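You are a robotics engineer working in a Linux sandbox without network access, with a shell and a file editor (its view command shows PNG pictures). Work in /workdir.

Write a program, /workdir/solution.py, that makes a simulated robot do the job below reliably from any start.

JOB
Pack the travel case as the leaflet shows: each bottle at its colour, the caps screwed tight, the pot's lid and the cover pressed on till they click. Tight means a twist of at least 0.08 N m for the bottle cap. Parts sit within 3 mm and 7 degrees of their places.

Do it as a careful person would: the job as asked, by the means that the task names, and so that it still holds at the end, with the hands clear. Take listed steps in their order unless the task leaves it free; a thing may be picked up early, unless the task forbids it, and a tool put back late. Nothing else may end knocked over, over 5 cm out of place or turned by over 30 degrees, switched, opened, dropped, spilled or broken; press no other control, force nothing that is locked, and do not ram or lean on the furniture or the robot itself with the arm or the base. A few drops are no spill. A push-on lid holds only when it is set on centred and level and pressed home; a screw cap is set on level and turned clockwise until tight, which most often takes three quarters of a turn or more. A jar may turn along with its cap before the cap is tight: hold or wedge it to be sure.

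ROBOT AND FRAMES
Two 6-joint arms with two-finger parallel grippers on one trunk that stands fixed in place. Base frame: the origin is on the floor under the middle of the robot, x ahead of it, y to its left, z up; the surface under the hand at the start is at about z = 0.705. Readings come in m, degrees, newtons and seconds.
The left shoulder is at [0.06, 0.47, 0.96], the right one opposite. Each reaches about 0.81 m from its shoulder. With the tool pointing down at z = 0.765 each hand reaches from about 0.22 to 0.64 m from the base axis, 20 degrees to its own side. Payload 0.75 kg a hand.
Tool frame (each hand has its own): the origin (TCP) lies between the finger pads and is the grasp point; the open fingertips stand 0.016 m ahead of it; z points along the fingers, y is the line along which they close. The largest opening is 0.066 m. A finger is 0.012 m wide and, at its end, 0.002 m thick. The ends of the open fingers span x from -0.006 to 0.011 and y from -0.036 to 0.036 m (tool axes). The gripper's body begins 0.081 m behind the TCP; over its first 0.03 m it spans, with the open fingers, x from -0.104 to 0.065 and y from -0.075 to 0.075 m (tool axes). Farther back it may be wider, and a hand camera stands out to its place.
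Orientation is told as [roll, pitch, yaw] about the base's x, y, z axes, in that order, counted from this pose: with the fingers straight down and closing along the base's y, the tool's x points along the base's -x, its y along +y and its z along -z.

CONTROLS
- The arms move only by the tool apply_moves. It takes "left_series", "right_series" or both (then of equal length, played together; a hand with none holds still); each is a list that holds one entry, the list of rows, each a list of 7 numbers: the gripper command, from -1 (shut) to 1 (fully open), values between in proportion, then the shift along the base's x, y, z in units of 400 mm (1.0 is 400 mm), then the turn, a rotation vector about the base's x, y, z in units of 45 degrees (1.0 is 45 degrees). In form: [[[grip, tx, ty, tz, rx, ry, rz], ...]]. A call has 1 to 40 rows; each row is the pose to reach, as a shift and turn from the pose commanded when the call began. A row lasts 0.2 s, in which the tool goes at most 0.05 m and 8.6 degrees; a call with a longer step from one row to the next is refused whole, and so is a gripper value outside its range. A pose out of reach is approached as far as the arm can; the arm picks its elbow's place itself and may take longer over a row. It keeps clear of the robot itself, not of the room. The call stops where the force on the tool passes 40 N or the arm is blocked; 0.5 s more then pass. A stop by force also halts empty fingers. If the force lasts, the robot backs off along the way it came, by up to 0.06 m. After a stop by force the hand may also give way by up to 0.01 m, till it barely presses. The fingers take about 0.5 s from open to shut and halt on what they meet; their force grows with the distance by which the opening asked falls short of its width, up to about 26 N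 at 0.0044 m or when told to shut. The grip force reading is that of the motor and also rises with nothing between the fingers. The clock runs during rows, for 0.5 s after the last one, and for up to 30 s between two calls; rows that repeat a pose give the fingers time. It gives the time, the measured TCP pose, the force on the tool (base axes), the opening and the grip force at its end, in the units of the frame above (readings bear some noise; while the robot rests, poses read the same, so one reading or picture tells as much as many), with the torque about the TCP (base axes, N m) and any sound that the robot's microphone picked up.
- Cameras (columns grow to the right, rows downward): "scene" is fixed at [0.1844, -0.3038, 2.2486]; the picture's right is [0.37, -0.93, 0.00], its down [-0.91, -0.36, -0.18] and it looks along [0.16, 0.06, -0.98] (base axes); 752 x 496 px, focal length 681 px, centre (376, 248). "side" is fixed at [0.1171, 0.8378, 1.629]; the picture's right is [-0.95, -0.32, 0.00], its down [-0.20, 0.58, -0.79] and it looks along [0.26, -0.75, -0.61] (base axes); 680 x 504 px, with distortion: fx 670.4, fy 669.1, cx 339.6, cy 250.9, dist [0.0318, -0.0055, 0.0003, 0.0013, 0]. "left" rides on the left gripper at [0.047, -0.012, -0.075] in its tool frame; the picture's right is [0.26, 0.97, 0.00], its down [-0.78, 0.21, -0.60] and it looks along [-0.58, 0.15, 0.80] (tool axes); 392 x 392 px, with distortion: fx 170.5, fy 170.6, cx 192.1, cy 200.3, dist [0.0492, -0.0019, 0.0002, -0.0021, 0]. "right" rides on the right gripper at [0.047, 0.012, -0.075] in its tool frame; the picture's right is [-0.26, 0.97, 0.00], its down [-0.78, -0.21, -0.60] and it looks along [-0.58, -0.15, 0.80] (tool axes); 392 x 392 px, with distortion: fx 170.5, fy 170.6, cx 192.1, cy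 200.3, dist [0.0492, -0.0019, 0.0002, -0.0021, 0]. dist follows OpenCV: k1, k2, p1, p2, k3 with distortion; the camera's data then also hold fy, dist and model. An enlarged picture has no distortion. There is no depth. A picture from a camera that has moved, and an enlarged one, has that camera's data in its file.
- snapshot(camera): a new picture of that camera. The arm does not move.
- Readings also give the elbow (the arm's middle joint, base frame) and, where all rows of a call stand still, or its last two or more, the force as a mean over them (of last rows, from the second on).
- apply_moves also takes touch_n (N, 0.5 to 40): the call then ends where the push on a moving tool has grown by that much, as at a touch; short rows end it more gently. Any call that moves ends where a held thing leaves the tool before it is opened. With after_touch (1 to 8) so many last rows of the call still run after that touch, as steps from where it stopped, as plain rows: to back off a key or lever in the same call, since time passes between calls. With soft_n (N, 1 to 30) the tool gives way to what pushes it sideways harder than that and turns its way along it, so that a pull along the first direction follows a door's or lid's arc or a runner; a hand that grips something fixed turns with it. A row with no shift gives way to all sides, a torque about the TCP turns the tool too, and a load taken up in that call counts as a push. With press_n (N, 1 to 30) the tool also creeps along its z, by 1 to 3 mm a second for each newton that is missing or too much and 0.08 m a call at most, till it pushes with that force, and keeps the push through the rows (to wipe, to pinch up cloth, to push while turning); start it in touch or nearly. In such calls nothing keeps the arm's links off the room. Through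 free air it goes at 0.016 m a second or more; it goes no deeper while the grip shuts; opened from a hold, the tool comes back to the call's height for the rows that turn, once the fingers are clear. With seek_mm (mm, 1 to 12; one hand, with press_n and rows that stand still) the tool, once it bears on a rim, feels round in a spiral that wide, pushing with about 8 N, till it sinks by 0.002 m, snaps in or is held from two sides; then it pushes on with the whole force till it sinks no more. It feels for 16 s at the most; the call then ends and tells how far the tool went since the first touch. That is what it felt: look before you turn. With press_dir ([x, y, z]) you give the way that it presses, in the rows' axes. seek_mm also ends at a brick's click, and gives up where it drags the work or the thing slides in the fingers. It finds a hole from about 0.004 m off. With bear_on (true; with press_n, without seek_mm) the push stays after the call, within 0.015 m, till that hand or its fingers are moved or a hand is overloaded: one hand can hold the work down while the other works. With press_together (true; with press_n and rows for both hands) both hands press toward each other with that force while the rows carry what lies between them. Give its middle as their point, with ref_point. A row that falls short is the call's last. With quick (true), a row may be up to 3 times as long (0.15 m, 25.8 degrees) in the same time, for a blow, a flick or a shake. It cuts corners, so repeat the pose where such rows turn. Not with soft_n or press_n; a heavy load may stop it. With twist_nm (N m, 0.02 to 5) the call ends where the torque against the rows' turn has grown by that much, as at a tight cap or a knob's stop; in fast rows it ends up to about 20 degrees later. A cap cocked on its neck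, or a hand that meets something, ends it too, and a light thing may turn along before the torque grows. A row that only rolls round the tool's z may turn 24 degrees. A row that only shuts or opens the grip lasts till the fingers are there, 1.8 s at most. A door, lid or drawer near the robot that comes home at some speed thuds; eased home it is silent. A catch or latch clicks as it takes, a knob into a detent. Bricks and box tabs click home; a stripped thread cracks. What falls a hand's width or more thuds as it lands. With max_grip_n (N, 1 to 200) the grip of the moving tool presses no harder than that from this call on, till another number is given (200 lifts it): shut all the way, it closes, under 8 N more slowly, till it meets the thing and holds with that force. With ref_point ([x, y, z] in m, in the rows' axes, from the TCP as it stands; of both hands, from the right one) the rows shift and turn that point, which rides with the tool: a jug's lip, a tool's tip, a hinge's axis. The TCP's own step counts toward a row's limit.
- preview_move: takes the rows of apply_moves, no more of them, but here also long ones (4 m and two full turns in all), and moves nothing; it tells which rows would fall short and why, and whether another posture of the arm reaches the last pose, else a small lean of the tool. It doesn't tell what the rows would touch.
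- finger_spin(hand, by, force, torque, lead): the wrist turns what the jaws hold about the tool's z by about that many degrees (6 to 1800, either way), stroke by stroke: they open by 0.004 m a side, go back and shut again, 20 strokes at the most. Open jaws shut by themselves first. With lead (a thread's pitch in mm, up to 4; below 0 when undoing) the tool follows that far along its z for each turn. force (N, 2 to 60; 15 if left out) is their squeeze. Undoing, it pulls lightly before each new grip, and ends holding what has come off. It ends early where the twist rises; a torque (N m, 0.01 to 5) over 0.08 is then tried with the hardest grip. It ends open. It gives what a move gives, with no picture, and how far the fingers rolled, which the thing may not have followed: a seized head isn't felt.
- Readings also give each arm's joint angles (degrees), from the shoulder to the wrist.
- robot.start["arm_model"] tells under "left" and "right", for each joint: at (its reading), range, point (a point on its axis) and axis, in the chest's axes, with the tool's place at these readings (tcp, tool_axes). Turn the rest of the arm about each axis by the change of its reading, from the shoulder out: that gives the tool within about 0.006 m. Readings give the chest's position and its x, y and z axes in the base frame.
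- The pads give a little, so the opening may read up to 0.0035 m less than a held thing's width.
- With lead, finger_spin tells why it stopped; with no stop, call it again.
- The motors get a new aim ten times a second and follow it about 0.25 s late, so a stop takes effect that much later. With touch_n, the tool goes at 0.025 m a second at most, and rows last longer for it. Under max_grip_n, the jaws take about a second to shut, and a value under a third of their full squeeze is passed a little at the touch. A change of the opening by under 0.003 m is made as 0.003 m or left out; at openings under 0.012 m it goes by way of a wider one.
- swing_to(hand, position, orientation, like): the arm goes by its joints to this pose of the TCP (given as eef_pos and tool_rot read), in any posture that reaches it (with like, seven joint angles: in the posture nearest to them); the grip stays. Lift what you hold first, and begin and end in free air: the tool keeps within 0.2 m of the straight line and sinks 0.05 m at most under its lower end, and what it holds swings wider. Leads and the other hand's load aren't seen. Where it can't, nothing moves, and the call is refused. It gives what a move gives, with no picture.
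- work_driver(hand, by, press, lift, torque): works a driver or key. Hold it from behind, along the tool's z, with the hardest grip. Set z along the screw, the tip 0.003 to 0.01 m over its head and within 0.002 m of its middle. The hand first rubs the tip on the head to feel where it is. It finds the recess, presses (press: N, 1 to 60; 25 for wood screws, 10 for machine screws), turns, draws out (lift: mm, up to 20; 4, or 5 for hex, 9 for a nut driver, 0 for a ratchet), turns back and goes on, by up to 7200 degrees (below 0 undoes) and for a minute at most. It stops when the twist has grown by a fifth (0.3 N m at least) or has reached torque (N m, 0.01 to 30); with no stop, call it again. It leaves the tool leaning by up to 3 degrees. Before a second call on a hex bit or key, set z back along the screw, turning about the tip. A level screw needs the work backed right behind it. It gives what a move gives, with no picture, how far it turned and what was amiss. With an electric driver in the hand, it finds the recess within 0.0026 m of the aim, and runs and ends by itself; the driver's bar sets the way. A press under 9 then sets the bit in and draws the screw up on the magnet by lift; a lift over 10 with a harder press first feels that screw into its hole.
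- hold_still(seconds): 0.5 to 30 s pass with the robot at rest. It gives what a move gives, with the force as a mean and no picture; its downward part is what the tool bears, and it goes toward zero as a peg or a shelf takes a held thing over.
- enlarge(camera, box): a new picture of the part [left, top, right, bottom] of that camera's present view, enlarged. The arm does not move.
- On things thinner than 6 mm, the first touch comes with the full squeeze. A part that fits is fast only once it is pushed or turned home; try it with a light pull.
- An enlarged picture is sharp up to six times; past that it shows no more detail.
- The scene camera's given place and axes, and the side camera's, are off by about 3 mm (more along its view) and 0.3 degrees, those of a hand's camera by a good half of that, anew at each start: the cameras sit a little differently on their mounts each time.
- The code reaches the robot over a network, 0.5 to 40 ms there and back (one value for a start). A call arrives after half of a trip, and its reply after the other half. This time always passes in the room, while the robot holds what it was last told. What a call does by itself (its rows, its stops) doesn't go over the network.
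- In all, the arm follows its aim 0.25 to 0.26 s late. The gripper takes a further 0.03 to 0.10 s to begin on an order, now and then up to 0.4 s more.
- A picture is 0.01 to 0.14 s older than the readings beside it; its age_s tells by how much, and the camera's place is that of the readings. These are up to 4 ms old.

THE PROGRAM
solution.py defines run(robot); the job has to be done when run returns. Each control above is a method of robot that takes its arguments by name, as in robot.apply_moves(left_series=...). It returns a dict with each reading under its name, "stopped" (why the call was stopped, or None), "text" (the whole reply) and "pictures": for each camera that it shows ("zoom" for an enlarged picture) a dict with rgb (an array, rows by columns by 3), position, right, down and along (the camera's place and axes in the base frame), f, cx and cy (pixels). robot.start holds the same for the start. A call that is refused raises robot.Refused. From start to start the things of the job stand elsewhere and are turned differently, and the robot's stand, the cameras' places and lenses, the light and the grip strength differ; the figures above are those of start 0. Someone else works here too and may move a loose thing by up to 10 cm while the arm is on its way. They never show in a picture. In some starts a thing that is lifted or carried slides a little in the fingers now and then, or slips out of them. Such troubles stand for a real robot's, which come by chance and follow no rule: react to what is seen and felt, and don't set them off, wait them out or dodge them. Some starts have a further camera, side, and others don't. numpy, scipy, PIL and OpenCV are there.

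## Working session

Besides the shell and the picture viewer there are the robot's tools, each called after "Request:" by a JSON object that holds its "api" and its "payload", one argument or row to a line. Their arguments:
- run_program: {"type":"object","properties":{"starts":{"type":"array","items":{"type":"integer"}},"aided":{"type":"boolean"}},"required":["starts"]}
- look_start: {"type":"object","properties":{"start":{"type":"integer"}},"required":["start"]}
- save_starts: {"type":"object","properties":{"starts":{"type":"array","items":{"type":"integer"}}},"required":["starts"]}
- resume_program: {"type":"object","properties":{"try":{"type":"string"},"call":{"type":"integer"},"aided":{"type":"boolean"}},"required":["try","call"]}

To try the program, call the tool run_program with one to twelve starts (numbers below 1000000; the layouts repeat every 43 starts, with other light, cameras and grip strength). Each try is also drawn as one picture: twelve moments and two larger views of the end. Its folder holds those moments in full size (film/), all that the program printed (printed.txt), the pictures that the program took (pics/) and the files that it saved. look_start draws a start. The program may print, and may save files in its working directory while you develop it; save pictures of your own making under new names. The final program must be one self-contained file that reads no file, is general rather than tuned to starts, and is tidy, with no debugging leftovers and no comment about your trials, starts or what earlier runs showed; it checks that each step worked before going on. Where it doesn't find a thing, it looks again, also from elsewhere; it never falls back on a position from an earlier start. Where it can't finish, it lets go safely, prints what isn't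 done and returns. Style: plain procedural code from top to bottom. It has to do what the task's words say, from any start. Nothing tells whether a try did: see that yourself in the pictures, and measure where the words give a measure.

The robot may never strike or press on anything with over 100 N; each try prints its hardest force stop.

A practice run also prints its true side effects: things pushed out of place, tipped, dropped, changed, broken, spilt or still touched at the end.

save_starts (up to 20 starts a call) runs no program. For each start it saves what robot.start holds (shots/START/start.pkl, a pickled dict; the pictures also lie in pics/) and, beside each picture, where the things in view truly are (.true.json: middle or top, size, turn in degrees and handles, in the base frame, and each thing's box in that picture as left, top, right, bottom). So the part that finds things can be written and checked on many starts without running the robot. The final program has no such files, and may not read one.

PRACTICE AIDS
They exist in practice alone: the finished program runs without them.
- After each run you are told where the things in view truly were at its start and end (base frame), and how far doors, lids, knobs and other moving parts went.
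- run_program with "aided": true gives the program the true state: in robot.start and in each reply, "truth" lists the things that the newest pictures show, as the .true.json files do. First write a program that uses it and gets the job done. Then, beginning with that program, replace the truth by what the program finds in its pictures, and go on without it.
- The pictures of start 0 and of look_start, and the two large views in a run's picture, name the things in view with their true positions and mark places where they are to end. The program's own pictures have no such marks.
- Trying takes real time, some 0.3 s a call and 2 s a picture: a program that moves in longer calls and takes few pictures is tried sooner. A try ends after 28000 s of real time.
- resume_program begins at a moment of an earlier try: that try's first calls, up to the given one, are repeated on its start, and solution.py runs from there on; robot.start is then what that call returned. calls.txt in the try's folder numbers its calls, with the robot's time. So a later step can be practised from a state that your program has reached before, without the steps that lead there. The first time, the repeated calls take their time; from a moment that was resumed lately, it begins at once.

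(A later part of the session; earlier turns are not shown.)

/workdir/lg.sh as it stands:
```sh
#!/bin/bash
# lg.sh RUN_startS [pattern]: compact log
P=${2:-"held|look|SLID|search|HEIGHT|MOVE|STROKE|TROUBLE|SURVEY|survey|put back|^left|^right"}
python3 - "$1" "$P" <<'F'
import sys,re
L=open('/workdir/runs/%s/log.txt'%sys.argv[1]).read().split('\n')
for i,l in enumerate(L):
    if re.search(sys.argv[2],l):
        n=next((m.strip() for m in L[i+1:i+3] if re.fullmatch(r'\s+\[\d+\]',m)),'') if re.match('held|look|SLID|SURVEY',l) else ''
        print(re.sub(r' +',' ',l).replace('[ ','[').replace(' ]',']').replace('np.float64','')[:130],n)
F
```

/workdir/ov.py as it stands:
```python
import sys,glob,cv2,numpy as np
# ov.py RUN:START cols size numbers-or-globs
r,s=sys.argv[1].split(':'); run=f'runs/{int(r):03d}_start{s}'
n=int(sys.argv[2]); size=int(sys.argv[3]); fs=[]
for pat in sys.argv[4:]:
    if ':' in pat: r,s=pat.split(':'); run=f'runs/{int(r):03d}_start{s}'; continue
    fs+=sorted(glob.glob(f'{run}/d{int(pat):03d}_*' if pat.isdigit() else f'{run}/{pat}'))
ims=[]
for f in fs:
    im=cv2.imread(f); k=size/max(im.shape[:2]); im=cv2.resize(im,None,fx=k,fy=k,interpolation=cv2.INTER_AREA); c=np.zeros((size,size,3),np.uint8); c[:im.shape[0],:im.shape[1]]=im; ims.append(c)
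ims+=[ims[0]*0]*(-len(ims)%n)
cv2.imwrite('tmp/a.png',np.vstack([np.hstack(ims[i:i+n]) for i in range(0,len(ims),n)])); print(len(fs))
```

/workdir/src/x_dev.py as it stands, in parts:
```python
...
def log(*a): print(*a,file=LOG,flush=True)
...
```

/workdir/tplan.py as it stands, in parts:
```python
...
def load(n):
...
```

Request:
{"api": "run_program", "payload": {
  "starts": [92,93,95,96,98,99,100,101,102,103,104,105],
  "aided": true
}}

```text
start 92: the program ran to its end; ended at 1338 s after 890 calls; force stops 0; side effects: none; picture: runs/039_start92/film.png
truly, at the start (base frame, m): travel case middle [0.359, -0.186, 0.726], turned -90.0 degrees; pink travel bottle middle [0.41, 0.07, 0.75], turned -30.0 degrees; yellow travel bottle middle [0.455, -0.029, 0.75], turned -158.0 degrees; green travel bottle middle [0.386, 0.007, 0.75], turned 145.0 degrees; travel cream pot middle [0.261, -0.281, 0.729], turned -111.0 degrees; guest soap middle [0.248, -0.126, 0.739], turned 61.0 degrees; bottle cap middle [0.282, -0.057, 0.72], turned 150.0 degrees; bottle cap middle [0.213, -0.011, 0.72], turned 37.0 degrees; bottle cap middle [0.278, 0.068, 0.72], turned 98.0 degrees; pot lid middle [0.202, -0.413, 0.717], turned 124.0 degrees; clear case cover middle [0.489, -0.226, 0.739], turned 85.0 degrees; travel case leaflet middle [0.362, -0.691, 0.838], turned -108.0 degrees; travel kit board middle [0.354, -0.186, 0.708], turned -90.0 degrees; cotton wipe middle [0.64, -0.383, 0.707], its own corners [[0.599, -0.433, 0.706], [0.664, -0.44, 0.708], [0.68, -0.333, 0.706], [0.615, -0.326, 0.707]], 100% lying open; cotton wipe middle [0.676, -0.503, 0.726], its own corners [[0.68, -0.546, 0.724], [0.713, -0.488, 0.724], [0.714, -0.485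, 0.726], [0.682, -0.543, 0.727]], 57% lying open; cotton wipe middle [0.672, -0.501, 0.721], its own corners [[0.667, -0.459, 0.721], [0.635, -0.517, 0.72], [0.634, -0.519, 0.722], [0.666, -0.461, 0.724]], 57% lying open
truly, at the end (base frame, m): travel case middle [0.342, -0.199, 0.726], turned -90.0 degrees; pink travel bottle middle [0.342, -0.12, 0.756], turned 79.0 degrees; yellow travel bottle middle [0.342, -0.158, 0.756], turned -8.0 degrees; green travel bottle middle [0.342, -0.197, 0.756], turned -75.0 degrees; travel cream pot middle [0.342, -0.238, 0.747], turned -141.0 degrees; guest soap middle [0.342, -0.279, 0.749], turned 90.0 degrees; bottle cap middle [0.342, -0.197, 0.792], turned -81.0 degrees; bottle cap middle [0.342, -0.158, 0.792], turned -140.0 degrees; bottle cap middle [0.342, -0.12, 0.792], turned -164.0 degrees; pot lid middle [0.342, -0.238, 0.764], turned 49.0 degrees; clear case cover middle [0.342, -0.199, 0.777], turned 90.0 degrees; travel case leaflet middle [0.362, -0.691, 0.838], turned -108.0 degrees
The case is packed.
Unsure: the pink cap is screwed down, but its twist was not felt
Unsure: the yellow cap is screwed down, but its twist was not felt
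Unsure: the green cap is screwed down, but its twist was not felt

start 93: the program ran to its end; ended at 1308 s after 904 calls; force stops 0; side effects: none; picture: runs/039_start93/film.png
truly, at the start (base frame, m): travel case middle [0.456, -0.02, 0.726], turned -89.0 degrees; pink travel bottle middle [0.508, 0.306, 0.721], turned 4.0 degrees; yellow travel bottle middle [0.55, 0.145, 0.75], turned 24.0 degrees; green travel bottle middle [0.466, 0.175, 0.75], turned 14.0 degrees; travel cream pot middle [0.38, -0.155, 0.729], turned -176.0 degrees; guest soap middle [0.572, 0.016, 0.739], turned -126.0 degrees; bottle cap middle [0.293, 0.068, 0.72], turned 3.0 degrees; bottle cap middle [0.403, 0.125, 0.72], turned 84.0 degrees; bottle cap middle [0.313, 0.158, 0.72], turned 127.0 degrees; pot lid middle [0.406, -0.242, 0.717], turned 34.0 degrees; clear case cover middle [0.593, -0.159, 0.739], turned -55.0 degrees; travel kit board middle [0.451, -0.02, 0.708], turned -89.0 degrees
truly, at the end (base frame, m): travel case middle [0.379, 0.004, 0.726], turned -90.0 degrees; pink travel bottle middle [0.379, 0.082, 0.756], turned 3.0 degrees; yellow travel bottle middle [0.379, 0.045, 0.756], turned -87.0 degrees; green travel bottle middle [0.379, 0.007, 0.756], turned 136.0 degrees; travel cream pot middle [0.379, -0.035, 0.747], turned -93.0 degrees; guest soap middle [0.38, -0.077, 0.749], turned -90.0 degrees; bottle cap middle [0.379, 0.007, 0.792], turned -87.0 degrees; bottle cap middle [0.379, 0.082, 0.792], turned -126.0 degrees; bottle cap middle [0.379, 0.045, 0.792], turned -129.0 degrees; pot lid middle [0.379, -0.035, 0.764], turned 153.0 degrees; clear case cover middle [0.379, 0.004, 0.777], turned 90.0 degrees; travel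 case leaflet middle [0.456, -0.534, 0.838], turned -107.0 degrees
Setback: the pot lies otherwise than planned
The case is packed.
Unsure: the pink cap is screwed down, but its twist was not felt
Unsure: the yellow cap is screwed down, but its twist was not felt

start 95: the program ran to its end; ended at 1202 s after 878 calls; force stops 0; side effects: none; picture: runs/039_start95/film.png
truly, at the start (base frame, m): travel case middle [0.417, -0.124, 0.726], turned 167.0 degrees; pink travel bottle middle [0.572, 0.115, 0.75], turned 107.0 degrees; yellow travel bottle middle [0.548, 0.012, 0.75], turned 30.0 degrees; green travel bottle middle [0.43, 0.126, 0.75], turned 86.0 degrees; travel cream pot middle [0.348, -0.289, 0.729], turned -134.0 degrees; guest soap middle [0.509, -0.293, 0.739], turned 4.0 degrees; bottle cap middle [0.36, -0.02, 0.72], turned -90.0 degrees; bottle cap middle [0.325, 0.04, 0.72], turned 150.0 degrees; bottle cap middle [0.3, 0.116, 0.72], turned -46.0 degrees; pot lid middle [0.359, -0.375, 0.717], turned 91.0 degrees; clear case cover middle [0.593, -0.221, 0.739], turned 95.0 degrees; travel kit board middle [0.455, -0.12, 0.708], turned -90.0 degrees; travel case leaflet middle [0.445, -0.644, 0.838], turned -110.0 degrees; cotton wipe middle [0.74, -0.333, 0.707], its own corners [[0.699, -0.383, 0.706], [0.764, -0.39, 0.708], [0.78, -0.283, 0.706], [0.715, -0.276, 0.707]], 100% lying open; cotton wipe middle [0.776, -0.453, 0.726], its own corners [[0.78, -0.496, 0.724], [0.813, -0.438, 0.724], [0.814, -0.435, 0.726], [0.782, -0.493, 0.727]], 57% lying open; cotton wipe middle [0.772, -0.451, 0.721], its own corners [[0.767, -0.409, 0.721], [0.735, -0.467, 0.72], [0.734, -0.469, 0.722], [0.766, -0.411, 0.724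]], 57% lying open
truly, at the end (base frame, m): travel case middle [0.419, -0.124, 0.726], turned 166.0 degrees; pink travel bottle middle [0.495, -0.143, 0.756], turned 26.0 degrees; yellow travel bottle middle [0.458, -0.134, 0.756], turned -79.0 degrees; green travel bottle middle [0.422, -0.125, 0.756], turned -54.0 degrees; travel cream pot middle [0.381, -0.114, 0.747], turned 18.0 degrees; guest soap middle [0.341, -0.104, 0.749], turned 166.0 degrees; bottle cap middle [0.458, -0.134, 0.792], turned -97.0 degrees; bottle cap middle [0.495, -0.143, 0.792], turned 127.0 degrees; bottle cap middle [0.422, -0.125, 0.792], turned 21.0 degrees; pot lid middle [0.381, -0.114, 0.764], turned -132.0 degrees; clear case cover middle [0.419, -0.124, 0.777], turned -14.0 degrees; travel case leaflet middle [0.445, -0.644, 0.838], turned -110.0 degrees
The case is packed.

start 96: the program ran to its end; ended at 1562 s after 1024 calls; force stops 0; side effects: none; picture: runs/039_start96/film.png
truly, at the start (base frame, m): travel case middle [0.458, -0.027, 0.726], turned -91.0 degrees; pink travel bottle middle [0.533, 0.288, 0.721], turned 1.0 degrees; yellow travel bottle middle [0.522, 0.103, 0.75], turned 98.0 degrees; green travel bottle middle [0.482, 0.287, 0.721], turned 0.0 degrees; travel cream pot middle [0.356, -0.131, 0.729], turned -144.0 degrees; guest soap middle [0.3, -0.22, 0.739], turned -97.0 degrees; bottle cap middle [0.4, 0.025, 0.72], turned 64.0 degrees; bottle cap middle [0.414, 0.115, 0.72], turned 49.0 degrees; bottle cap middle [0.326, 0.163, 0.72], turned -25.0 degrees; pot lid middle [0.416, -0.222, 0.717], turned 110.0 degrees; clear case cover middle [0.567, -0.068, 0.739], turned 103.0 degrees; travel kit board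 middle [0.453, -0.027, 0.708], turned -91.0 degrees
truly, at the end (base frame, m): travel case middle [0.361, 0.032, 0.726], turned -72.0 degrees; pink travel bottle middle [0.337, 0.107, 0.756], turned 106.0 degrees; yellow travel bottle middle [0.348, 0.071, 0.756], turned 95.0 degrees; green travel bottle middle [0.36, 0.035, 0.756], turned 129.0 degrees; travel cream pot middle [0.373, -0.005, 0.747], turned 144.0 degrees; guest soap middle [0.386, -0.043, 0.749], turned 108.0 degrees; bottle cap middle [0.348, 0.071, 0.792], turned 80.0 degrees; bottle cap middle [0.337, 0.107, 0.792], turned -124.0 degrees; bottle cap middle [0.36, 0.035, 0.792], turned 137.0 degrees; pot lid middle [0.373, -0.005, 0.764], turned -67.0 degrees; clear case cover middle [0.361, 0.032, 0.777], turned 108.0 degrees; travel case leaflet middle [0.443, -0.55, 0.838], turned -110.0 degrees
The case is packed.
Unsure: the yellow cap is screwed down, but its twist was not felt
Unsure: the green cap is screwed down, but its twist was not felt

start 98: the program ran to its end; ended at 1485 s after 1067 calls; force stops 0; side effects: none; picture: runs/039_start98/film.png
truly, at the start (base frame, m): travel case middle [0.407, -0.084, 0.726], turned -90.0 degrees; pink travel bottle middle [0.547, 0.094, 0.75], turned 104.0 degrees; yellow travel bottle middle [0.463, 0.058, 0.75], turned 31.0 degrees; green travel bottle middle [0.414, 0.173, 0.75], turned 86.0 degrees; travel cream pot middle [0.344, -0.19, 0.729], turned -12.0 degrees; guest soap middle [0.497, -0.336, 0.739], turned -125.0 degrees; bottle cap middle [0.302, -0.059, 0.72], turned 150.0 degrees; bottle cap middle [0.336, 0.055, 0.72], turned -95.0 degrees; bottle cap middle [0.352, 0.14, 0.72], turned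 -15.0 degrees; pot lid middle [0.297, -0.311, 0.717], turned -40.0 degrees; clear case cover middle [0.546, -0.104, 0.739], turned 126.0 degrees; travel kit board middle [0.402, -0.084, 0.708], turned -90.0 degrees; cotton wipe middle [0.69, -0.283, 0.707], its own corners [[0.649, -0.333, 0.706], [0.714, -0.339, 0.708], [0.731, -0.232, 0.706], [0.665, -0.226, 0.707]], 100% lying open; cotton wipe middle [0.726, -0.403, 0.726], its own corners [[0.731, -0.445, 0.724], [0.763, -0.388, 0.724], [0.764, -0.385, 0.726], [0.732, -0.443, 0.727]], 57% lying open; cotton wipe middle [0.722, -0.401, 0.721], its own corners [[0.717, -0.359, 0.721], [0.685, -0.416, 0.72], [0.685, -0.419, 0.722], [0.716, -0.361, 0.724]], 57% lying open; cotton wipe middle [0.725, -0.404, 0.715], its own corners [[0.731, -0.446, 0.714], [0.763, -0.388, 0.713], [0.763, -0.386, 0.716], [0.732, -0.444, 0.716]], 57% lying open
truly, at the end (base frame, m): travel case middle [0.392, -0.107, 0.726], turned -67.0 degrees; pink travel bottle middle [0.361, -0.035, 0.756], turned 96.0 degrees; yellow travel bottle middle [0.376, -0.07, 0.756], turned 89.0 degrees; green travel bottle middle [0.391, -0.105, 0.756], turned 155.0 degrees; travel cream pot middle [0.407, -0.144, 0.747], turned 100.0 degrees; guest soap middle [0.423, -0.181, 0.749], turned 113.0 degrees; bottle cap middle [0.361, -0.035, 0.792], turned 21.0 degrees; bottle cap middle [0.391, -0.105, 0.792], turned 56.0 degrees; bottle cap middle [0.376, -0.07, 0.792], turned 163.0 degrees; pot lid middle [0.407, -0.144, 0.764], turned 28.0 degrees; clear case cover middle [0.392, -0.107, 0.777], turned -67.0 degrees; travel case leaflet middle [0.41, -0.604, 0.838], turned -108.0 degrees
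The case is packed.
Unsure: the pink cap is screwed down, but its twist was not felt
Unsure: the yellow cap is screwed down, but its twist was not felt
Unsure: the green cap is screwed down, but its twist was not felt

start 99: the program ran to its end; ended at 1330 s after 968 calls; force stops 0; side effects: none; picture: runs/039_start99/film.png
truly, at the start (base frame, m): travel case middle [0.488, -0.086, 0.726], turned -95.0 degrees; pink travel bottle middle [0.61, 0.183, 0.75], turned -92.0 degrees; yellow travel bottle middle [0.546, 0.076, 0.75], turned -39.0 degrees; green travel bottle middle [0.52, 0.155, 0.75], turned -174.0 degrees; travel cream pot middle [0.365, -0.181, 0.729], turned -40.0 degrees; guest soap middle [0.425, -0.038, 0.739], turned 143.0 degrees; bottle cap middle [0.348, 0.045, 0.72], turned -126.0 degrees; bottle cap middle [0.447, 0.077, 0.72], turned -68.0 degrees; bottle cap middle [0.352, 0.182, 0.72], turned 143.0 degrees; pot lid middle [0.425, -0.263, 0.717], turned 83.0 degrees; clear case cover middle [0.638, -0.179, 0.739], turned -64.0 degrees; travel kit board middle [0.497, -0.064, 0.708], turned -92.0 degrees
truly, at the end (base frame, m): travel case middle [0.485, -0.176, 0.726], turned -84.0 degrees; pink travel bottle middle [0.476, -0.098, 0.756], turned -135.0 degrees; yellow travel bottle middle [0.481, -0.135, 0.756], turned 162.0 degrees; green travel bottle middle [0.484, -0.174, 0.756], turned 16.0 degrees; travel cream pot middle [0.489, -0.215, 0.747], turned 41.0 degrees; guest soap middle [0.494, -0.256, 0.749], turned -84.0 degrees; bottle cap middle [0.484, -0.174, 0.792], turned -28.0 degrees; bottle cap middle [0.481, -0.135, 0.792], turned -137.0 degrees; bottle cap middle [0.476,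 -0.098, 0.792], turned -7.0 degrees; pot lid middle [0.489, -0.215, 0.764], turned 0.0 degrees; clear case cover middle [0.485, -0.176, 0.777], turned 96.0 degrees; travel case leaflet middle [0.491, -0.591, 0.838], turned -106.0 degrees
The case is packed.

start 100: the program ran to its end; ended at 1306 s after 971 calls; force stops 0; side effects: none; picture: runs/039_start100/film.png
truly, at the start (base frame, m): travel case middle [0.41, -0.07, 0.726], turned -90.0 degrees; pink travel bottle middle [0.46, 0.179, 0.75], turned 116.0 degrees; yellow travel bottle middle [0.505, 0.038, 0.75], turned -77.0 degrees; green travel bottle middle [0.41, 0.15, 0.75], turned -90.0 degrees; travel cream pot middle [0.263, -0.125, 0.729], turned 27.0 degrees; guest soap middle [0.372, -0.271, 0.739], turned -24.0 degrees; bottle cap middle [0.306, -0.015, 0.72], turned 167.0 degrees; bottle cap middle [0.313, 0.053, 0.72], turned 160.0 degrees; bottle cap middle [0.349, 0.18, 0.72], turned -111.0 degrees; pot lid middle [0.253, -0.294, 0.717], turned 11.0 degrees; clear case cover middle [0.56, -0.218, 0.739], turned 132.0 degrees; travel kit board middle [0.405, -0.07, 0.708], turned -90.0 degrees
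truly, at the end (base frame, m): travel case middle [0.39, -0.069, 0.726], turned -78.0 degrees; pink travel bottle middle [0.374, 0.008, 0.756], turned -76.0 degrees; yellow travel bottle middle [0.381, -0.029, 0.756], turned 179.0 degrees; green travel bottle middle [0.389, -0.067, 0.756], turned -92.0 degrees; travel cream pot middle [0.398, -0.108, 0.747], turned -41.0 degrees; guest soap middle [0.406, -0.148, 0.749], turned 102.0 degrees; bottle cap middle [0.374, 0.008, 0.792], turned 151.0 degrees; bottle cap middle [0.381, -0.029, 0.792], turned 180.0 degrees; bottle cap middle [0.389, -0.067, 0.792], turned 131.0 degrees; pot lid middle [0.398, -0.108, 0.764], turned 129.0 degrees; clear case cover middle [0.39, -0.069, 0.777], turned -78.0 degrees; travel case leaflet middle [0.425, -0.591, 0.838], turned -110.0 degrees
Setback: the pot is not in the fingers as it should be
Setback: the lid lies otherwise than planned
The case is packed.

start 101: the program ran to its end; ended at 1372 s after 881 calls; force stops 0; side effects: none; picture: runs/039_start101/film.png
truly, at the start (base frame, m): travel case middle [0.476, -0.057, 0.726], turned -88.0 degrees; pink travel bottle middle [0.491, 0.171, 0.75], turned -178.0 degrees; yellow travel bottle middle [0.527, 0.105, 0.75], turned -88.0 degrees; green travel bottle middle [0.464, 0.121, 0.75], turned 108.0 degrees; travel cream pot middle [0.408, -0.131, 0.729], turned 30.0 degrees; guest soap middle [0.385, -0.246, 0.739], turned 129.0 degrees; bottle cap middle [0.334, 0.014, 0.72], turned -21.0 degrees; bottle cap middle [0.303, 0.06, 0.719], turned 23.0 degrees; bottle cap middle [0.313, 0.16, 0.72], turned 127.0 degrees; pot lid middle [0.454, -0.311, 0.717], turned -105.0 degrees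; clear case cover middle [0.602, -0.091, 0.739], turned 83.0 degrees; travel kit board middle [0.471, -0.057, 0.708], turned -88.0 degrees; travel case leaflet middle [0.471, -0.58, 0.838], turned -111.0 degrees; cotton wipe middle [0.74, -0.283, 0.707], its own corners [[0.699, -0.333, 0.706], [0.764, -0.339, 0.708], [0.781, -0.232, 0.706], [0.715, -0.226, 0.707]], 100% lying open; cotton wipe middle [0.776, -0.403, 0.726], its own corners [[0.781, -0.445, 0.724], [0.813, -0.388, 0.724], [0.814, -0.385, 0.726], [0.782, -0.443, 0.727]], 57% lying open
truly, at the end (base frame, m): travel case middle [0.4, 0.041, 0.726], turned -88.0 degrees; pink travel bottle middle [0.398, 0.119, 0.756], turned 55.0 degrees; yellow travel bottle middle [0.399, 0.082, 0.756], turned 15.0 degrees; green travel bottle middle [0.4, 0.044, 0.756], turned -1.0 degrees; travel cream pot middle [0.401, 0.002, 0.747], turned 135.0 degrees; guest soap middle [0.403, -0.039, 0.749], turned 92.0 degrees; bottle cap middle [0.399, 0.082, 0.792], turned 57.0 degrees; bottle cap middle [0.4, 0.044, 0.792], turned -84.0 degrees; bottle cap middle [0.398, 0.119, 0.792], turned 106.0 degrees; pot lid middle [0.401, 0.002, 0.764], turned 47.0 degrees; clear case cover middle [0.4, 0.041, 0.777], turned 92.0 degrees; travel case leaflet middle [0.471, -0.58, 0.838], turned -111.0 degrees
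Setback: the green cap lies otherwise than planned
Setback: the green cap lies otherwise than planned
Setback: the green cap lies otherwise than planned
Setback: the green cap lies otherwise than planned
The case is packed.
Unsure: the pink cap is screwed down, but its twist was not felt
Unsure: the yellow cap is screwed down, but its twist was not felt
Unsure: the green cap is screwed down, but its twist was not felt

start 102: the program ran to its end; ended at 1224 s after 851 calls; force stops 0; side effects: none; picture: runs/039_start102/film.png
truly, at the start (base frame, m): travel case middle [0.4, -0.037, 0.726], turned -91.0 degrees; pink travel bottle middle [0.523, 0.207, 0.75], turned 27.0 degrees; yellow travel bottle middle [0.426, 0.138, 0.75], turned 18.0 degrees; green travel bottle middle [0.407, 0.208, 0.75], turned -92.0 degrees; travel cream pot middle [0.244, -0.185, 0.729], turned 96.0 degrees; guest soap middle [0.295, -0.098, 0.739], turned -8.0 degrees; bottle cap middle [0.311, 0.018, 0.72], turned -62.0 degrees; bottle cap middle [0.308, 0.102, 0.72], turned 76.0 degrees; bottle cap middle [0.358, 0.162, 0.72], turned 99.0 degrees; pot lid middle [0.324, -0.275, 0.717], turned 50.0 degrees; clear case cover middle [0.535, -0.09, 0.739], turned 82.0 degrees; travel kit board middle [0.395, -0.037, 0.708], turned -91.0 degrees; travel case leaflet middle [0.418, -0.553, 0.838], turned -108.0 degrees; cotton wipe middle [0.69, -0.233, 0.707], its own corners [[0.649, -0.283, 0.706], [0.714, -0.29, 0.708], [0.73, -0.183, 0.706], [0.665, -0.176, 0.707]], 100% lying open
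truly, at the end (base frame, m): travel case middle [0.38, 0.0, 0.726], turned -93.0 degrees; pink travel bottle middle [0.384, 0.079, 0.756], turned -79.0 degrees; yellow travel bottle middle [0.383, 0.04, 0.756], turned -91.0 degrees; green travel bottle middle [0.381, 0.003, 0.756], turned -123.0 degrees; travel cream pot middle [0.378, -0.039, 0.747], turned 5.0 degrees; guest soap middle [0.376, -0.079, 0.749], turned 87.0 degrees; bottle cap middle [0.381, 0.003, 0.792], turned -61.0 degrees; bottle cap middle [0.384, 0.079, 0.792], turned -119.0 degrees; bottle cap middle [0.383, 0.04, 0.792], turned -95.0 degrees; pot lid middle [0.378, -0.039, 0.764], turned 92.0 degrees; clear case cover middle [0.38, 0.0, 0.777], turned 87.0 degrees; travel case leaflet middle [0.418, -0.553, 0.838], turned -108.0 degrees
The case is packed.
Unsure: the pink cap is screwed down, but its twist was not felt
Unsure: the yellow cap is screwed down, but its twist was not felt

start 103: the program ran to its end; ended at 1864 s after 2136 calls; force stops 0; side effects: none; picture: runs/039_start103/film.png
truly, at the start (base frame, m): travel case middle [0.416, 0.01, 0.726], turned 1.0 degrees; pink travel bottle middle [0.603, 0.254, 0.75], turned -14.0 degrees; yellow travel bottle middle [0.524, 0.158, 0.75], turned -90.0 degrees; green travel bottle middle [0.508, 0.224, 0.75], turned 19.0 degrees; travel cream pot middle [0.336, -0.092, 0.729], turned -71.0 degrees; guest soap middle [0.432, -0.261, 0.739], turned 69.0 degrees; bottle cap middle [0.393, 0.082, 0.72], turned -31.0 degrees; bottle cap middle [0.401, 0.141, 0.72], turned 155.0 degrees; bottle cap middle [0.36, 0.252, 0.72], turned 162.0 degrees; pot lid middle [0.326, -0.178, 0.717], turned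 166.0 degrees; clear case cover middle [0.611, -0.085, 0.739], turned -64.0 degrees; travel kit board middle [0.464, -0.002, 0.708], turned -90.0 degrees
truly, at the end (base frame, m): travel case middle [0.423, -0.039, 0.726], turned -10.0 degrees; pink travel bottle middle [0.345, -0.024, 0.756], turned -59.0 degrees; yellow travel bottle middle [0.382, -0.031, 0.756], turned -176.0 degrees; green travel bottle middle [0.42, -0.038, 0.756], turned -38.0 degrees; travel cream pot middle [0.088, -0.174, 0.065], turned -32.0 degrees; guest soap middle [0.432, -0.261, 0.739], turned 69.0 degrees; bottle cap middle [0.345, -0.024, 0.792], turned 112.0 degrees; bottle cap middle [0.42, -0.038, 0.792], turned 76.0 degrees; bottle cap middle [0.382, -0.031, 0.792], turned 55.0 degrees; pot lid middle [0.079, -0.189, 0.065], turned -32.0 degrees; clear case cover middle [0.611, -0.086, 0.739], turned -64.0 degrees; travel case leaflet middle [0.464, -0.526, 0.838], turned -109.0 degrees
Setback: the lid has not stayed in its place
Setback: no way was found to the next thing
Setback: no way was found to the next thing
Setback: no way was found to the next thing
Setback: no way was found to the next thing
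Setback: no way was found to the next thing
Setback: no way was found to the next thing
Setback: no way was found to the next thing
Setback: no way was found to the next thing
Setback: no way was found to the next thing
Setback: no way was found to the next thing
Setback: no way was found to the next thing
Setback: no way was found to the next thing
Setback: no way was found to the next thing
Not done: pot, lid, soap, cover

start 104: the program ran to its end; ended at 1227 s after 828 calls; force stops 0; side effects: none; picture: runs/039_start104/film.png
truly, at the start (base frame, m): travel case middle [0.41, -0.07, 0.726], turned -90.0 degrees; pink travel bottle middle [0.541, 0.109, 0.75], turned 11.0 degrees; yellow travel bottle middle [0.475, 0.053, 0.75], turned -113.0 degrees; green travel bottle middle [0.41, 0.15, 0.75], turned -90.0 degrees; travel cream pot middle [0.322, -0.221, 0.729], turned 40.0 degrees; guest soap middle [0.251, -0.308, 0.739], turned -103.0 degrees; bottle cap middle [0.314, -0.013, 0.72], turned 132.0 degrees; bottle cap middle [0.299, 0.066, 0.72], turned 83.0 degrees; bottle cap middle [0.349, 0.16, 0.72], turned 20.0 degrees; pot lid middle [0.315, -0.309, 0.717], turned -17.0 degrees; clear case cover middle [0.536, -0.18, 0.739], turned -54.0 degrees; travel kit board middle [0.405, -0.07, 0.708], turned -90.0 degrees; cotton wipe middle [0.69, -0.283, 0.707], its own corners [[0.649, -0.333, 0.706], [0.714, -0.34, 0.708], [0.73, -0.233, 0.706], [0.665, -0.226, 0.707]], 100% lying open; travel case leaflet middle [0.424, -0.587, 0.838], turned -112.0 degrees; cotton wipe middle [0.726, -0.403, 0.726], its own corners [[0.73, -0.446, 0.724], [0.763, -0.388, 0.724], [0.764, -0.385, 0.726], [0.732, -0.443, 0.727]],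 57% lying open; cotton wipe middle [0.722, -0.401, 0.721], its own corners [[0.717, -0.359, 0.721], [0.685, -0.417, 0.72], [0.684, -0.419, 0.722], [0.716, -0.361, 0.724]], 57% lying open
truly, at the end (base frame, m): travel case middle [0.386, -0.1, 0.726], turned -79.0 degrees; pink travel bottle middle [0.37, -0.023, 0.756], turned -81.0 degrees; yellow travel bottle middle [0.377, -0.06, 0.756], turned -80.0 degrees; green travel bottle middle [0.385, -0.097, 0.756], turned 13.0 degrees; travel cream pot middle [0.394, -0.138, 0.747], turned -57.0 degrees; guest soap middle [0.401, -0.179, 0.749], turned 101.0 degrees; bottle cap middle [0.385, -0.097, 0.792], turned -54.0 degrees; bottle cap middle [0.37, -0.023, 0.792], turned 114.0 degrees; bottle cap middle [0.377, -0.06, 0.792], turned -168.0 degrees; pot lid middle [0.394, -0.138, 0.764], turned -140.0 degrees; clear case cover middle [0.386, -0.1, 0.777], turned -79.0 degrees; travel case leaflet middle [0.424, -0.587, 0.838], turned -112.0 degrees
The case is packed.
Unsure: the pink cap is screwed down, but its twist was not felt
Unsure: the yellow cap is screwed down, but its twist was not felt
Unsure: the green cap is screwed down, but its twist was not felt

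start 105: the program ran to its end; ended at 1743 s after 1331 calls; force stops 0; side effects: none; picture: runs/039_start105/film.png
truly, at the start (base frame, m): travel case middle [0.461, -0.076, 0.726], turned -93.0 degrees; pink travel bottle middle [0.584, 0.205, 0.744], turned 175.0 degrees; yellow travel bottle middle [0.506, 0.077, 0.75], turned -115.0 degrees; green travel bottle middle [0.484, 0.178, 0.75], turned -100.0 degrees; travel cream pot middle [0.358, -0.107, 0.729], turned 128.0 degrees; guest soap middle [0.382, -0.317, 0.739], turned 28.0 degrees; bottle cap middle [0.39, 0.053, 0.72], turned 115.0 degrees; bottle cap middle [0.301, 0.103, 0.718], turned 14.0 degrees; bottle cap middle [0.425, 0.195, 0.718], turned -49.0 degrees; pot lid middle [0.381, -0.247, 0.717], turned -25.0 degrees; clear case cover middle [0.551, -0.221, 0.739], turned 80.0 degrees; travel kit board middle [0.456, -0.076, 0.708], turned -93.0 degrees; travel case leaflet middle [0.462, -0.598, 0.838], turned -109.0 degrees
truly, at the end (base frame, m): travel case middle [0.428, -0.121, 0.726], turned -81.0 degrees; pink travel bottle middle [0.417, -0.043, 0.756], turned 168.0 degrees; yellow travel bottle middle [0.421, -0.08, 0.756], turned -66.0 degrees; green travel bottle middle [0.427, -0.118, 0.756], turned 134.0 degrees; travel cream pot middle [0.434, -0.159, 0.747], turned 46.0 degrees; guest soap middle [0.44, -0.199, 0.749], turned -81.0 degrees; bottle cap middle [0.421, -0.08, 0.792], turned -13.0 degrees; bottle cap middle [0.427, -0.118, 0.792], turned 160.0 degrees; bottle cap middle [0.417, -0.043, 0.792], turned -58.0 degrees; pot lid middle [0.434, -0.159, 0.764], turned -136.0 degrees; clear case cover middle [0.428, -0.121, 0.777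], turned 99.0 degrees; travel case leaflet middle [0.462, -0.598, 0.838], turned -109.0 degrees
Setback: the pink cap lies otherwise than planned
Setback: the green cap is not where it was
Setback: the pink cap lies otherwise than planned
Setback: the green cap is not where it was
Setback: the lid lies otherwise than planned
The case is packed.
```

```bash
cd /workdir; ./lg.sh 039_start103 '.' | sed -n '/MOVE lid/,/TROUBLE no way/p' | grep -v '^ *\[[0-9]*\] *$' | cut -c1-140 | head -60
```

```text
MOVE lid right True 0.038 t1118 
look lid [-2.8 1.9 0.4] [-0. 0. 0.] 0.71 [111]
 guess lid 0.85 0.70 [329.1 -182.3 718.] 1.0 
 guess lid 0.63 0.09 [328.8 -180.5 729.9] -0.0 
 guess lid 0.63 0.08 [328.7 -180.5 730.] 0.0 
searched lid ((0.7027027027027027), array([-2. , 0.8, 0.5])) 
 at t1136 z18.7 [1.1 0.5 1.1] [0.2 -0.3 -0.1] Fz4 Mz-0.04 w56.3  
 shut t1137 z18.5 [1.3 0.5 1.3] [0.2 -0.3 -0.1] Fz2 Mz0.06 w36.4  
 lifted t1139 z47.0 [-0.3 -0.5 -2.2] [-0.1 0.1 -0.1] Fz-5 Mz-0.02 w36.4  
held lid [0.2 0. -2.2] [-0.9 -0.7 -0.] 0.68 [112]
held lid [0. -0. -0.1] [0.1 0.1 -0.] 0.79 [113]
look case [-0. -0.1 0.6] [0. -0. -0.1] 0.82 [114]
look pot [0.7 0.4 0.1] [0. 0. -0.] 1.00 [115]
 offer t1154 z75.9 [-0.3 -0. 1.1] [-0.1 -0. 0.2] Fz0 Mz-0.02 w36.4  
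 low10 t1155 z74.1 [-0.5 0.3 0.3] [-0.1 0.1 -0.] Fz2 Mz0.04 w36.4  
 low8 t1156 z71.8 [0.3 1.2 0.] [0.4 -0.3 -0.] Fz3 Mz0.02 w36.4  
 low5 t1157 z70.5 [-1.2 -0.6 -1.3] [-0.2 0.2 -0.] Fz3 Mz0.01 w36.4  
 low3 t1159 z65.3 [1.5 1.5 1.3] [0.2 -0.3 0.] Fz2 Mz0.02 w36.4  
 low0 t1161 z66.5 [-0. -0.2 -2.5] [-0.2 0.1 -0.] Fz2 Mz0.02 w36.4  
 low0 t1162 z63.9 [0.3 -0.2 -5.9] [-0.3 0.1 -0.] Fz6 Mz0.00 w36.4  
held lid [0. -0. -0.3] [-0.3 -0.2 -0.] 0.55 [116]
HEIGHT lid [0. 0. 0.] 0.0 0.1 [-0.3 0.2] 
STATE inserted lid 846 
 push4 t1163 z63.4 [-0.2 -0.7 -5.4] [-0.3 0.3 -0.1] Fz10 Mz0.04 w36.4  
 push8 t1164 z62.8 [-0.1 -0.7 -4.8] [-0.1 0.3 -0.2] Fz16 Mz0.04 w36.4 {'heard': 'snap'} 
 open t1167 z70.5 [-1.3 -4.6 -7.7] [-0.6 0.5 -0.1] Fz-3 Mz0.00 w45.4  
look case [1.4 0. 0.4] [-0. -0. 0.1] 0.53 [117]
look lid [-7.8 -0.5 0.] [0. -0. -0.] 0.06 [118]
look case [0.7 -0.2 -0.] [-0. -0. -0.1] 0.37 [119]
look lid [0. 0. 0.] [0. 0. 0.] 0.00 [120]
TROUBLE the lid has not stayed in its place 
SURVEY ['pot'] [121]
 guess pot 0.59 0.10 [556. -65.4 730.] -0.0 
 guess pot 0.54 0.17 [293.2 -103.2 723.7] 0.24 
 guess pot 0.52 0.20 [293.2 -74.7 723.3] 0.24 
 guess pot 0.52 0.18 [293.7 -109.1 724.7] -0.24 
 guess pot 0.52 0.18 [294. -52.5 724.6] -0.24 
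 guess pot 0.51 -0.04 [324.8 -8.2 729.] -1.0 
 guess pot 0.50 0.08 [555.7 -59.4 730.] 0.0 
 guess pot 0.50 0.26 [557.3 -61.8 729.] 1.0 
 guess pot 1.00 0.20 [460.7 -48.2 749.3] 1.0 
 guess pot 1.00 0.11 [459.2 -50.6 757.2] 0.96 
 guess pot 1.00 0.05 [466.2 -51.2 756.9] 0.98 
 guess pot 0.63 0.20 [180.5 7. 724.] 0.0 
 guess pot 0.59 0.21 [558.1 -59.6 730.] -0.0 
 guess pot 0.58 0.21 [181.4 533.1 724.] 0.0 
 guess pot 0.57 0.29 [175.8 -477.7 724.] -0.0 
 guess pot 0.56 0.29 [175.3 -512.4 724.] -0.0 
 guess pot 0.56 0.28 [178.4 366.7 724.1] -0.0 
 guess pot 0.55 0.31 [178.6 473.3 724.] 0.0 
 guess pot 0.55 0.30 [178.8 537. 724.] -0.0 
 guess pot 1.00 0.18 [462. -48.5 749.3] 1.0 
 guess pot 1.00 0.05 [458.9 -48.9 757.4] 0.97 
 guess pot 1.00 0.07 [466.5 -51.3 757.] 0.98 
 guess pot 0.50 0.11 [419.8 -101.4 729.7] 0.0 
 guess pot 0.50 0.27 [247.4 -148.7 723.] 1.0 
 guess pot 0.46 0.20 [247.9 -151. 724.] -0.0 
 guess pot 0.46 0.39 [239. -178. 724.3] -0.02 
 guess pot 0.45 0.08 [240.7 -189.9 723.1] -1.0 
 guess pot 0.45 0.21 [420.6 -97.6 728.9] 1.0 
```

```bash
cd /workdir && python3 ov.py 39:103 3 440 115 116 117 118 119 121; python3 - <<'E'
import json
for n in range(115,122):
    t=json.load(open('/workdir/runs/039_start103/t%03d.json'%n))
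    print(n,[(x['name'][-5:],x['centre'],x['tilt']) for x in t if 'pot' in x['name'] or x['name']=='travel case'])
E
```

```text
6
115 [(' case', [0.421, -0.039, 0.726], 0), ('m pot', [0.46, -0.045, 0.747], 0), ('t lid', [0.459, -0.043, 0.826], 1)]
116 [(' case', [0.421, -0.039, 0.726], 0), ('m pot', [0.46, -0.045, 0.747], 0), ('t lid', [0.461, -0.045, 0.765], 0)]
117 [(' case', [0.423, -0.039, 0.726], 0), ('m pot', [0.461, -0.048, 0.794], 1), ('t lid', [0.461, -0.048, 0.811], 1)]
118 [(' case', [0.423, -0.039, 0.726], 0), ('m pot', [0.461, -0.048, 0.796], 1), ('t lid', [0.462, -0.048, 0.813], 1)]
119 [(' case', [0.423, -0.039, 0.726], 0), ('m pot', [0.46, -0.049, 0.827], 1), ('t lid', [0.461, -0.049, 0.844], 1)]
120 [(' case', [0.423, -0.039, 0.726], 0), ('m pot', [0.461, -0.049, 0.829], 1), ('t lid', [0.461, -0.049, 0.846], 1)]
121 [(' case', [0.423, -0.039, 0.726], 0), ('m pot', [0.289, -0.556, 1.123], 2), ('t lid', [0.288, -0.556, 1.141], 2)]
```

View /workdir/tmp/a.png

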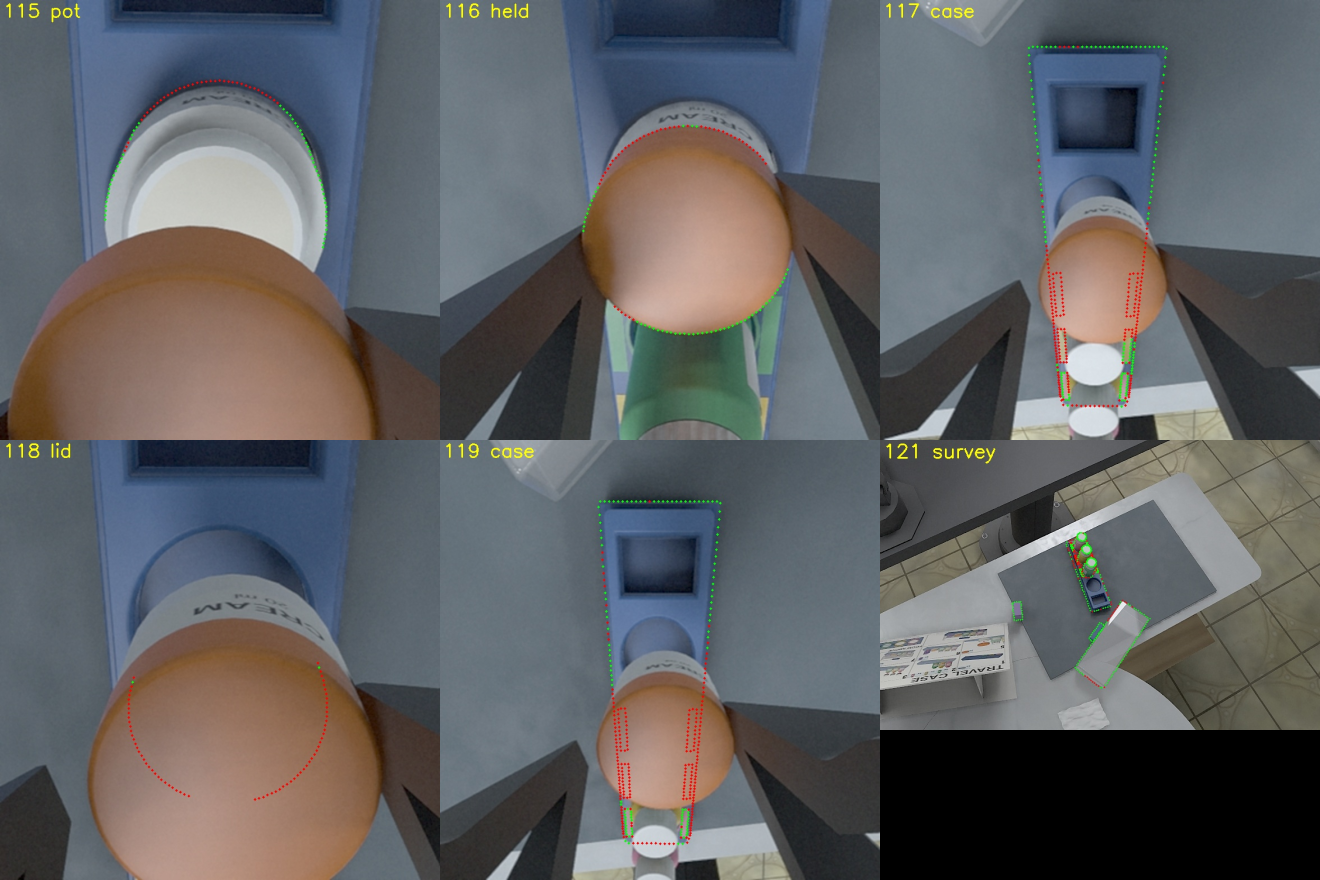

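```bash
cd /workdir && cat > tmp/topen.py <<'E'
import glob,re,numpy as np
rows=[]
for f in sorted(glob.glob('runs/0[23]*_start*/log.txt')):
    L=[l for l in open(f).read().split('\n')]
    name=None; prev=None
    for i,l in enumerate(L):
        if l.startswith('MOVE'): name=l[5:].split(' left')[0].split(' right')[0]; last='True' in l
        m=re.match(r' (\S+) +t(\d+) z(\S+) \[([^\]]*)\] \[([^\]]*)\] Fz(\S+) Mz\S+ w(\S+)',l)
        if m:
            cur=(m[1],np.array(m[4].split(),float),float(m[3]),float(m[7]))
            if m[1]=='open' and prev and name:
                d=cur[1]-prev[1]
                nxt=[x for x in L[i+1:i+14] if x.startswith(('look','TROUBLE',' open','SURVEY'))]
                nxt=nxt[:next((k for k,x in enumerate(nxt) if x.startswith('SURVEY')),9)]
                rows.append((f[5:-8],name,last,prev[0],np.hypot(*d[:2]),cur[2]-prev[2],cur[3]-prev[3],[x.split()[-1] if x.startswith('look') else x.split()[0] for x in nxt if 'look case' not in x]))
            prev=cur
print(len(rows))
for kind in ('bottle','cap','pot','lid','soap','cover','case'):
    a=np.array([r[4] for r in rows if kind in r[1]]); print(kind,len(a),np.percentile(a,[50,90,97,100]).round(1))
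for r in rows:
    if r[4]>3.3 or 'TROUBLE' in r[7] or 'open' in r[7]: print(r[0],r[1],r[2],r[3],'%.1f dz%.1f dw%.1f'%r[4:7],r[7])
E
python3 tmp/topen.py | cut -c1-150
```

```text
1182
bottle 277 [1.  2.4 3.3 3.9]
cap 398 [0.6 2.6 3.4 5.8]
pot 82 [0.7 1.7 2.  3.6]
lid 77 [1.1 2.3 3.3 4.1]
soap 86 [0.8 2.1 3.5 8.3]
cover 191 [1.4 3.2 4.2 6. ]
case 71 [0.9 2.  2.8 3.6]
023_start1 pink bottle ('left', True, 0.032) True low0 3.4 dz-0.7 dw9.1 ['0.61', '0.87']
023_start5 pink bottle ('left', True, 0.032) True low0 3.4 dz3.6 dw9.1 ['0.65', '0.98']
023_start5 yellow cap ('left', False, 0.025) False low0 3.3 dz-0.7 dw8.8 ['0.56']
024_start0 yellow bottle True low0 3.3 dz-1.4 dw9.2 ['0.96']
024_start0 cover False low4 3.4 dz-1.2 dw8.8 []
024_start20 green bottle True low0 3.7 dz-0.4 dw9.1 ['0.60']
024_start20 yellow cap True low5 4.4 dz-0.1 dw9.2 []
024_start6 pink cap True shut 3.6 dz1.4 dw9.9 []
026_start50 green cap False low0 3.4 dz-0.1 dw9.2 []
026_start53 green bottle True low5 3.3 dz0.4 dw9.0 []
026_start53 cover False shut 3.7 dz0.6 dw9.9 []
026_start55 soap True low0 3.5 dz0.4 dw9.0 ['0.98']
026_start57 lid True push4 3.5 dz0.5 dw9.1 ['1.00']
026_start63 cover True push4 3.4 dz2.5 dw9.0 ['0.84']
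026_start65 cover True push8 4.0 dz3.5 dw9.2 ['0.88']
026_start71 cover False shut 4.0 dz1.3 dw9.9 []
026_start71 cover False shut 3.4 dz0.6 dw9.9 []
026_start71 cover False shut 4.8 dz-1.3 dw9.9 []
033_start44 cover True push4 3.8 dz1.6 dw8.9 ['0.94']
033_start45 pink cap False low9 5.8 dz0.3 dw9.0 []
033_start49 soap True low9 3.7 dz2.9 dw9.0 ['0.71']
033_start54 cover False low0 4.6 dz-1.1 dw9.0 []
033_start54 cover True push16 5.2 dz7.9 dw9.0 ['0.97']
033_start66 soap True low0 8.3 dz-6.9 dw9.0 ['0.14', '0.24', 'TROUBLE']
033_start71 cover True push12 3.9 dz6.4 dw9.0 ['0.88']
033_start72 pink cap False low0 3.8 dz-0.3 dw9.0 []
034_start45 yellow cap False low4 3.5 dz0.3 dw9.0 []
034_start61 pot True low0 3.6 dz0.1 dw9.1 ['1.00']
034_start61 cover True push4 5.4 dz5.8 dw8.8 ['0.99']
034_start66 pink cap False low0 4.0 dz-0.8 dw8.9 []
034_start68 cover True push16 6.0 dz3.7 dw8.9 ['0.97']
035_start30 yellow cap True t144/0.90 3.3 dz0.3 dw8.9 ['0.98', '0.95']
035_start34 green cap False low0 3.3 dz-1.5 dw9.0 []
035_start35 pink bottle True low0 3.5 dz-2.2 dw8.7 ['0.72']
035_start35 yellow cap False low0 3.7 dz0.7 dw9.1 []
035_start36 pink bottle True low9 3.4 dz-1.9 dw9.1 []
035_start36 pink bottle True low0 3.4 dz-1.3 dw9.1 ['0.59']
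035_start38 soap True low0 1.1 dz2.8 dw8.7 ['0.67', '0.70', 'TROUBLE']
035_start38 cover False low5 3.9 dz-1.6 dw8.8 []
035_start41 case False low5 3.6 dz-0.1 dw9.0 []
037_start126 soap True low0 0.5 dz2.7 dw8.9 ['0.71', '0.72', 'TROUBLE']
037_start42 cover True push8 3.3 dz1.4 dw8.9 ['0.99']
037_start89 yellow cap False low5 3.7 dz-0.7 dw9.2 []
037_start89 cover True push12 4.9 dz1.9 dw9.0 ['0.96']
039_start100 lid True push4 3.3 dz-0.5 dw8.9 ['1.00']
039_start101 cover True push8 3.4 dz1.6 dw8.9 ['0.95']
039_start103 yellow cap False low0 3.9 dz-0.9 dw8.9 []
039_start103 lid True push8 4.1 dz7.7 dw9.0 ['0.06', '0.00', 'TROUBLE']
039_start93 pink bottle True low0 3.9 dz-1.4 dw9.1 ['0.87']
039_start93 green bottle True low0 3.3 dz3.7 dw9.1 ['0.66']
039_start93 soap False low5 3.5 dz-1.8 dw9.2 []
039_start95 green cap False low0 3.9 dz-2.4 dw9.0 []
039_start96 yellow cap False low0 3.6 dz0.6 dw9.1 []
039_start98 cover False low4 3.7 dz-0.1 dw9.0 []
039_start99 yellow cap False low0 5.2 dz-2.4 dw9.0 []
```

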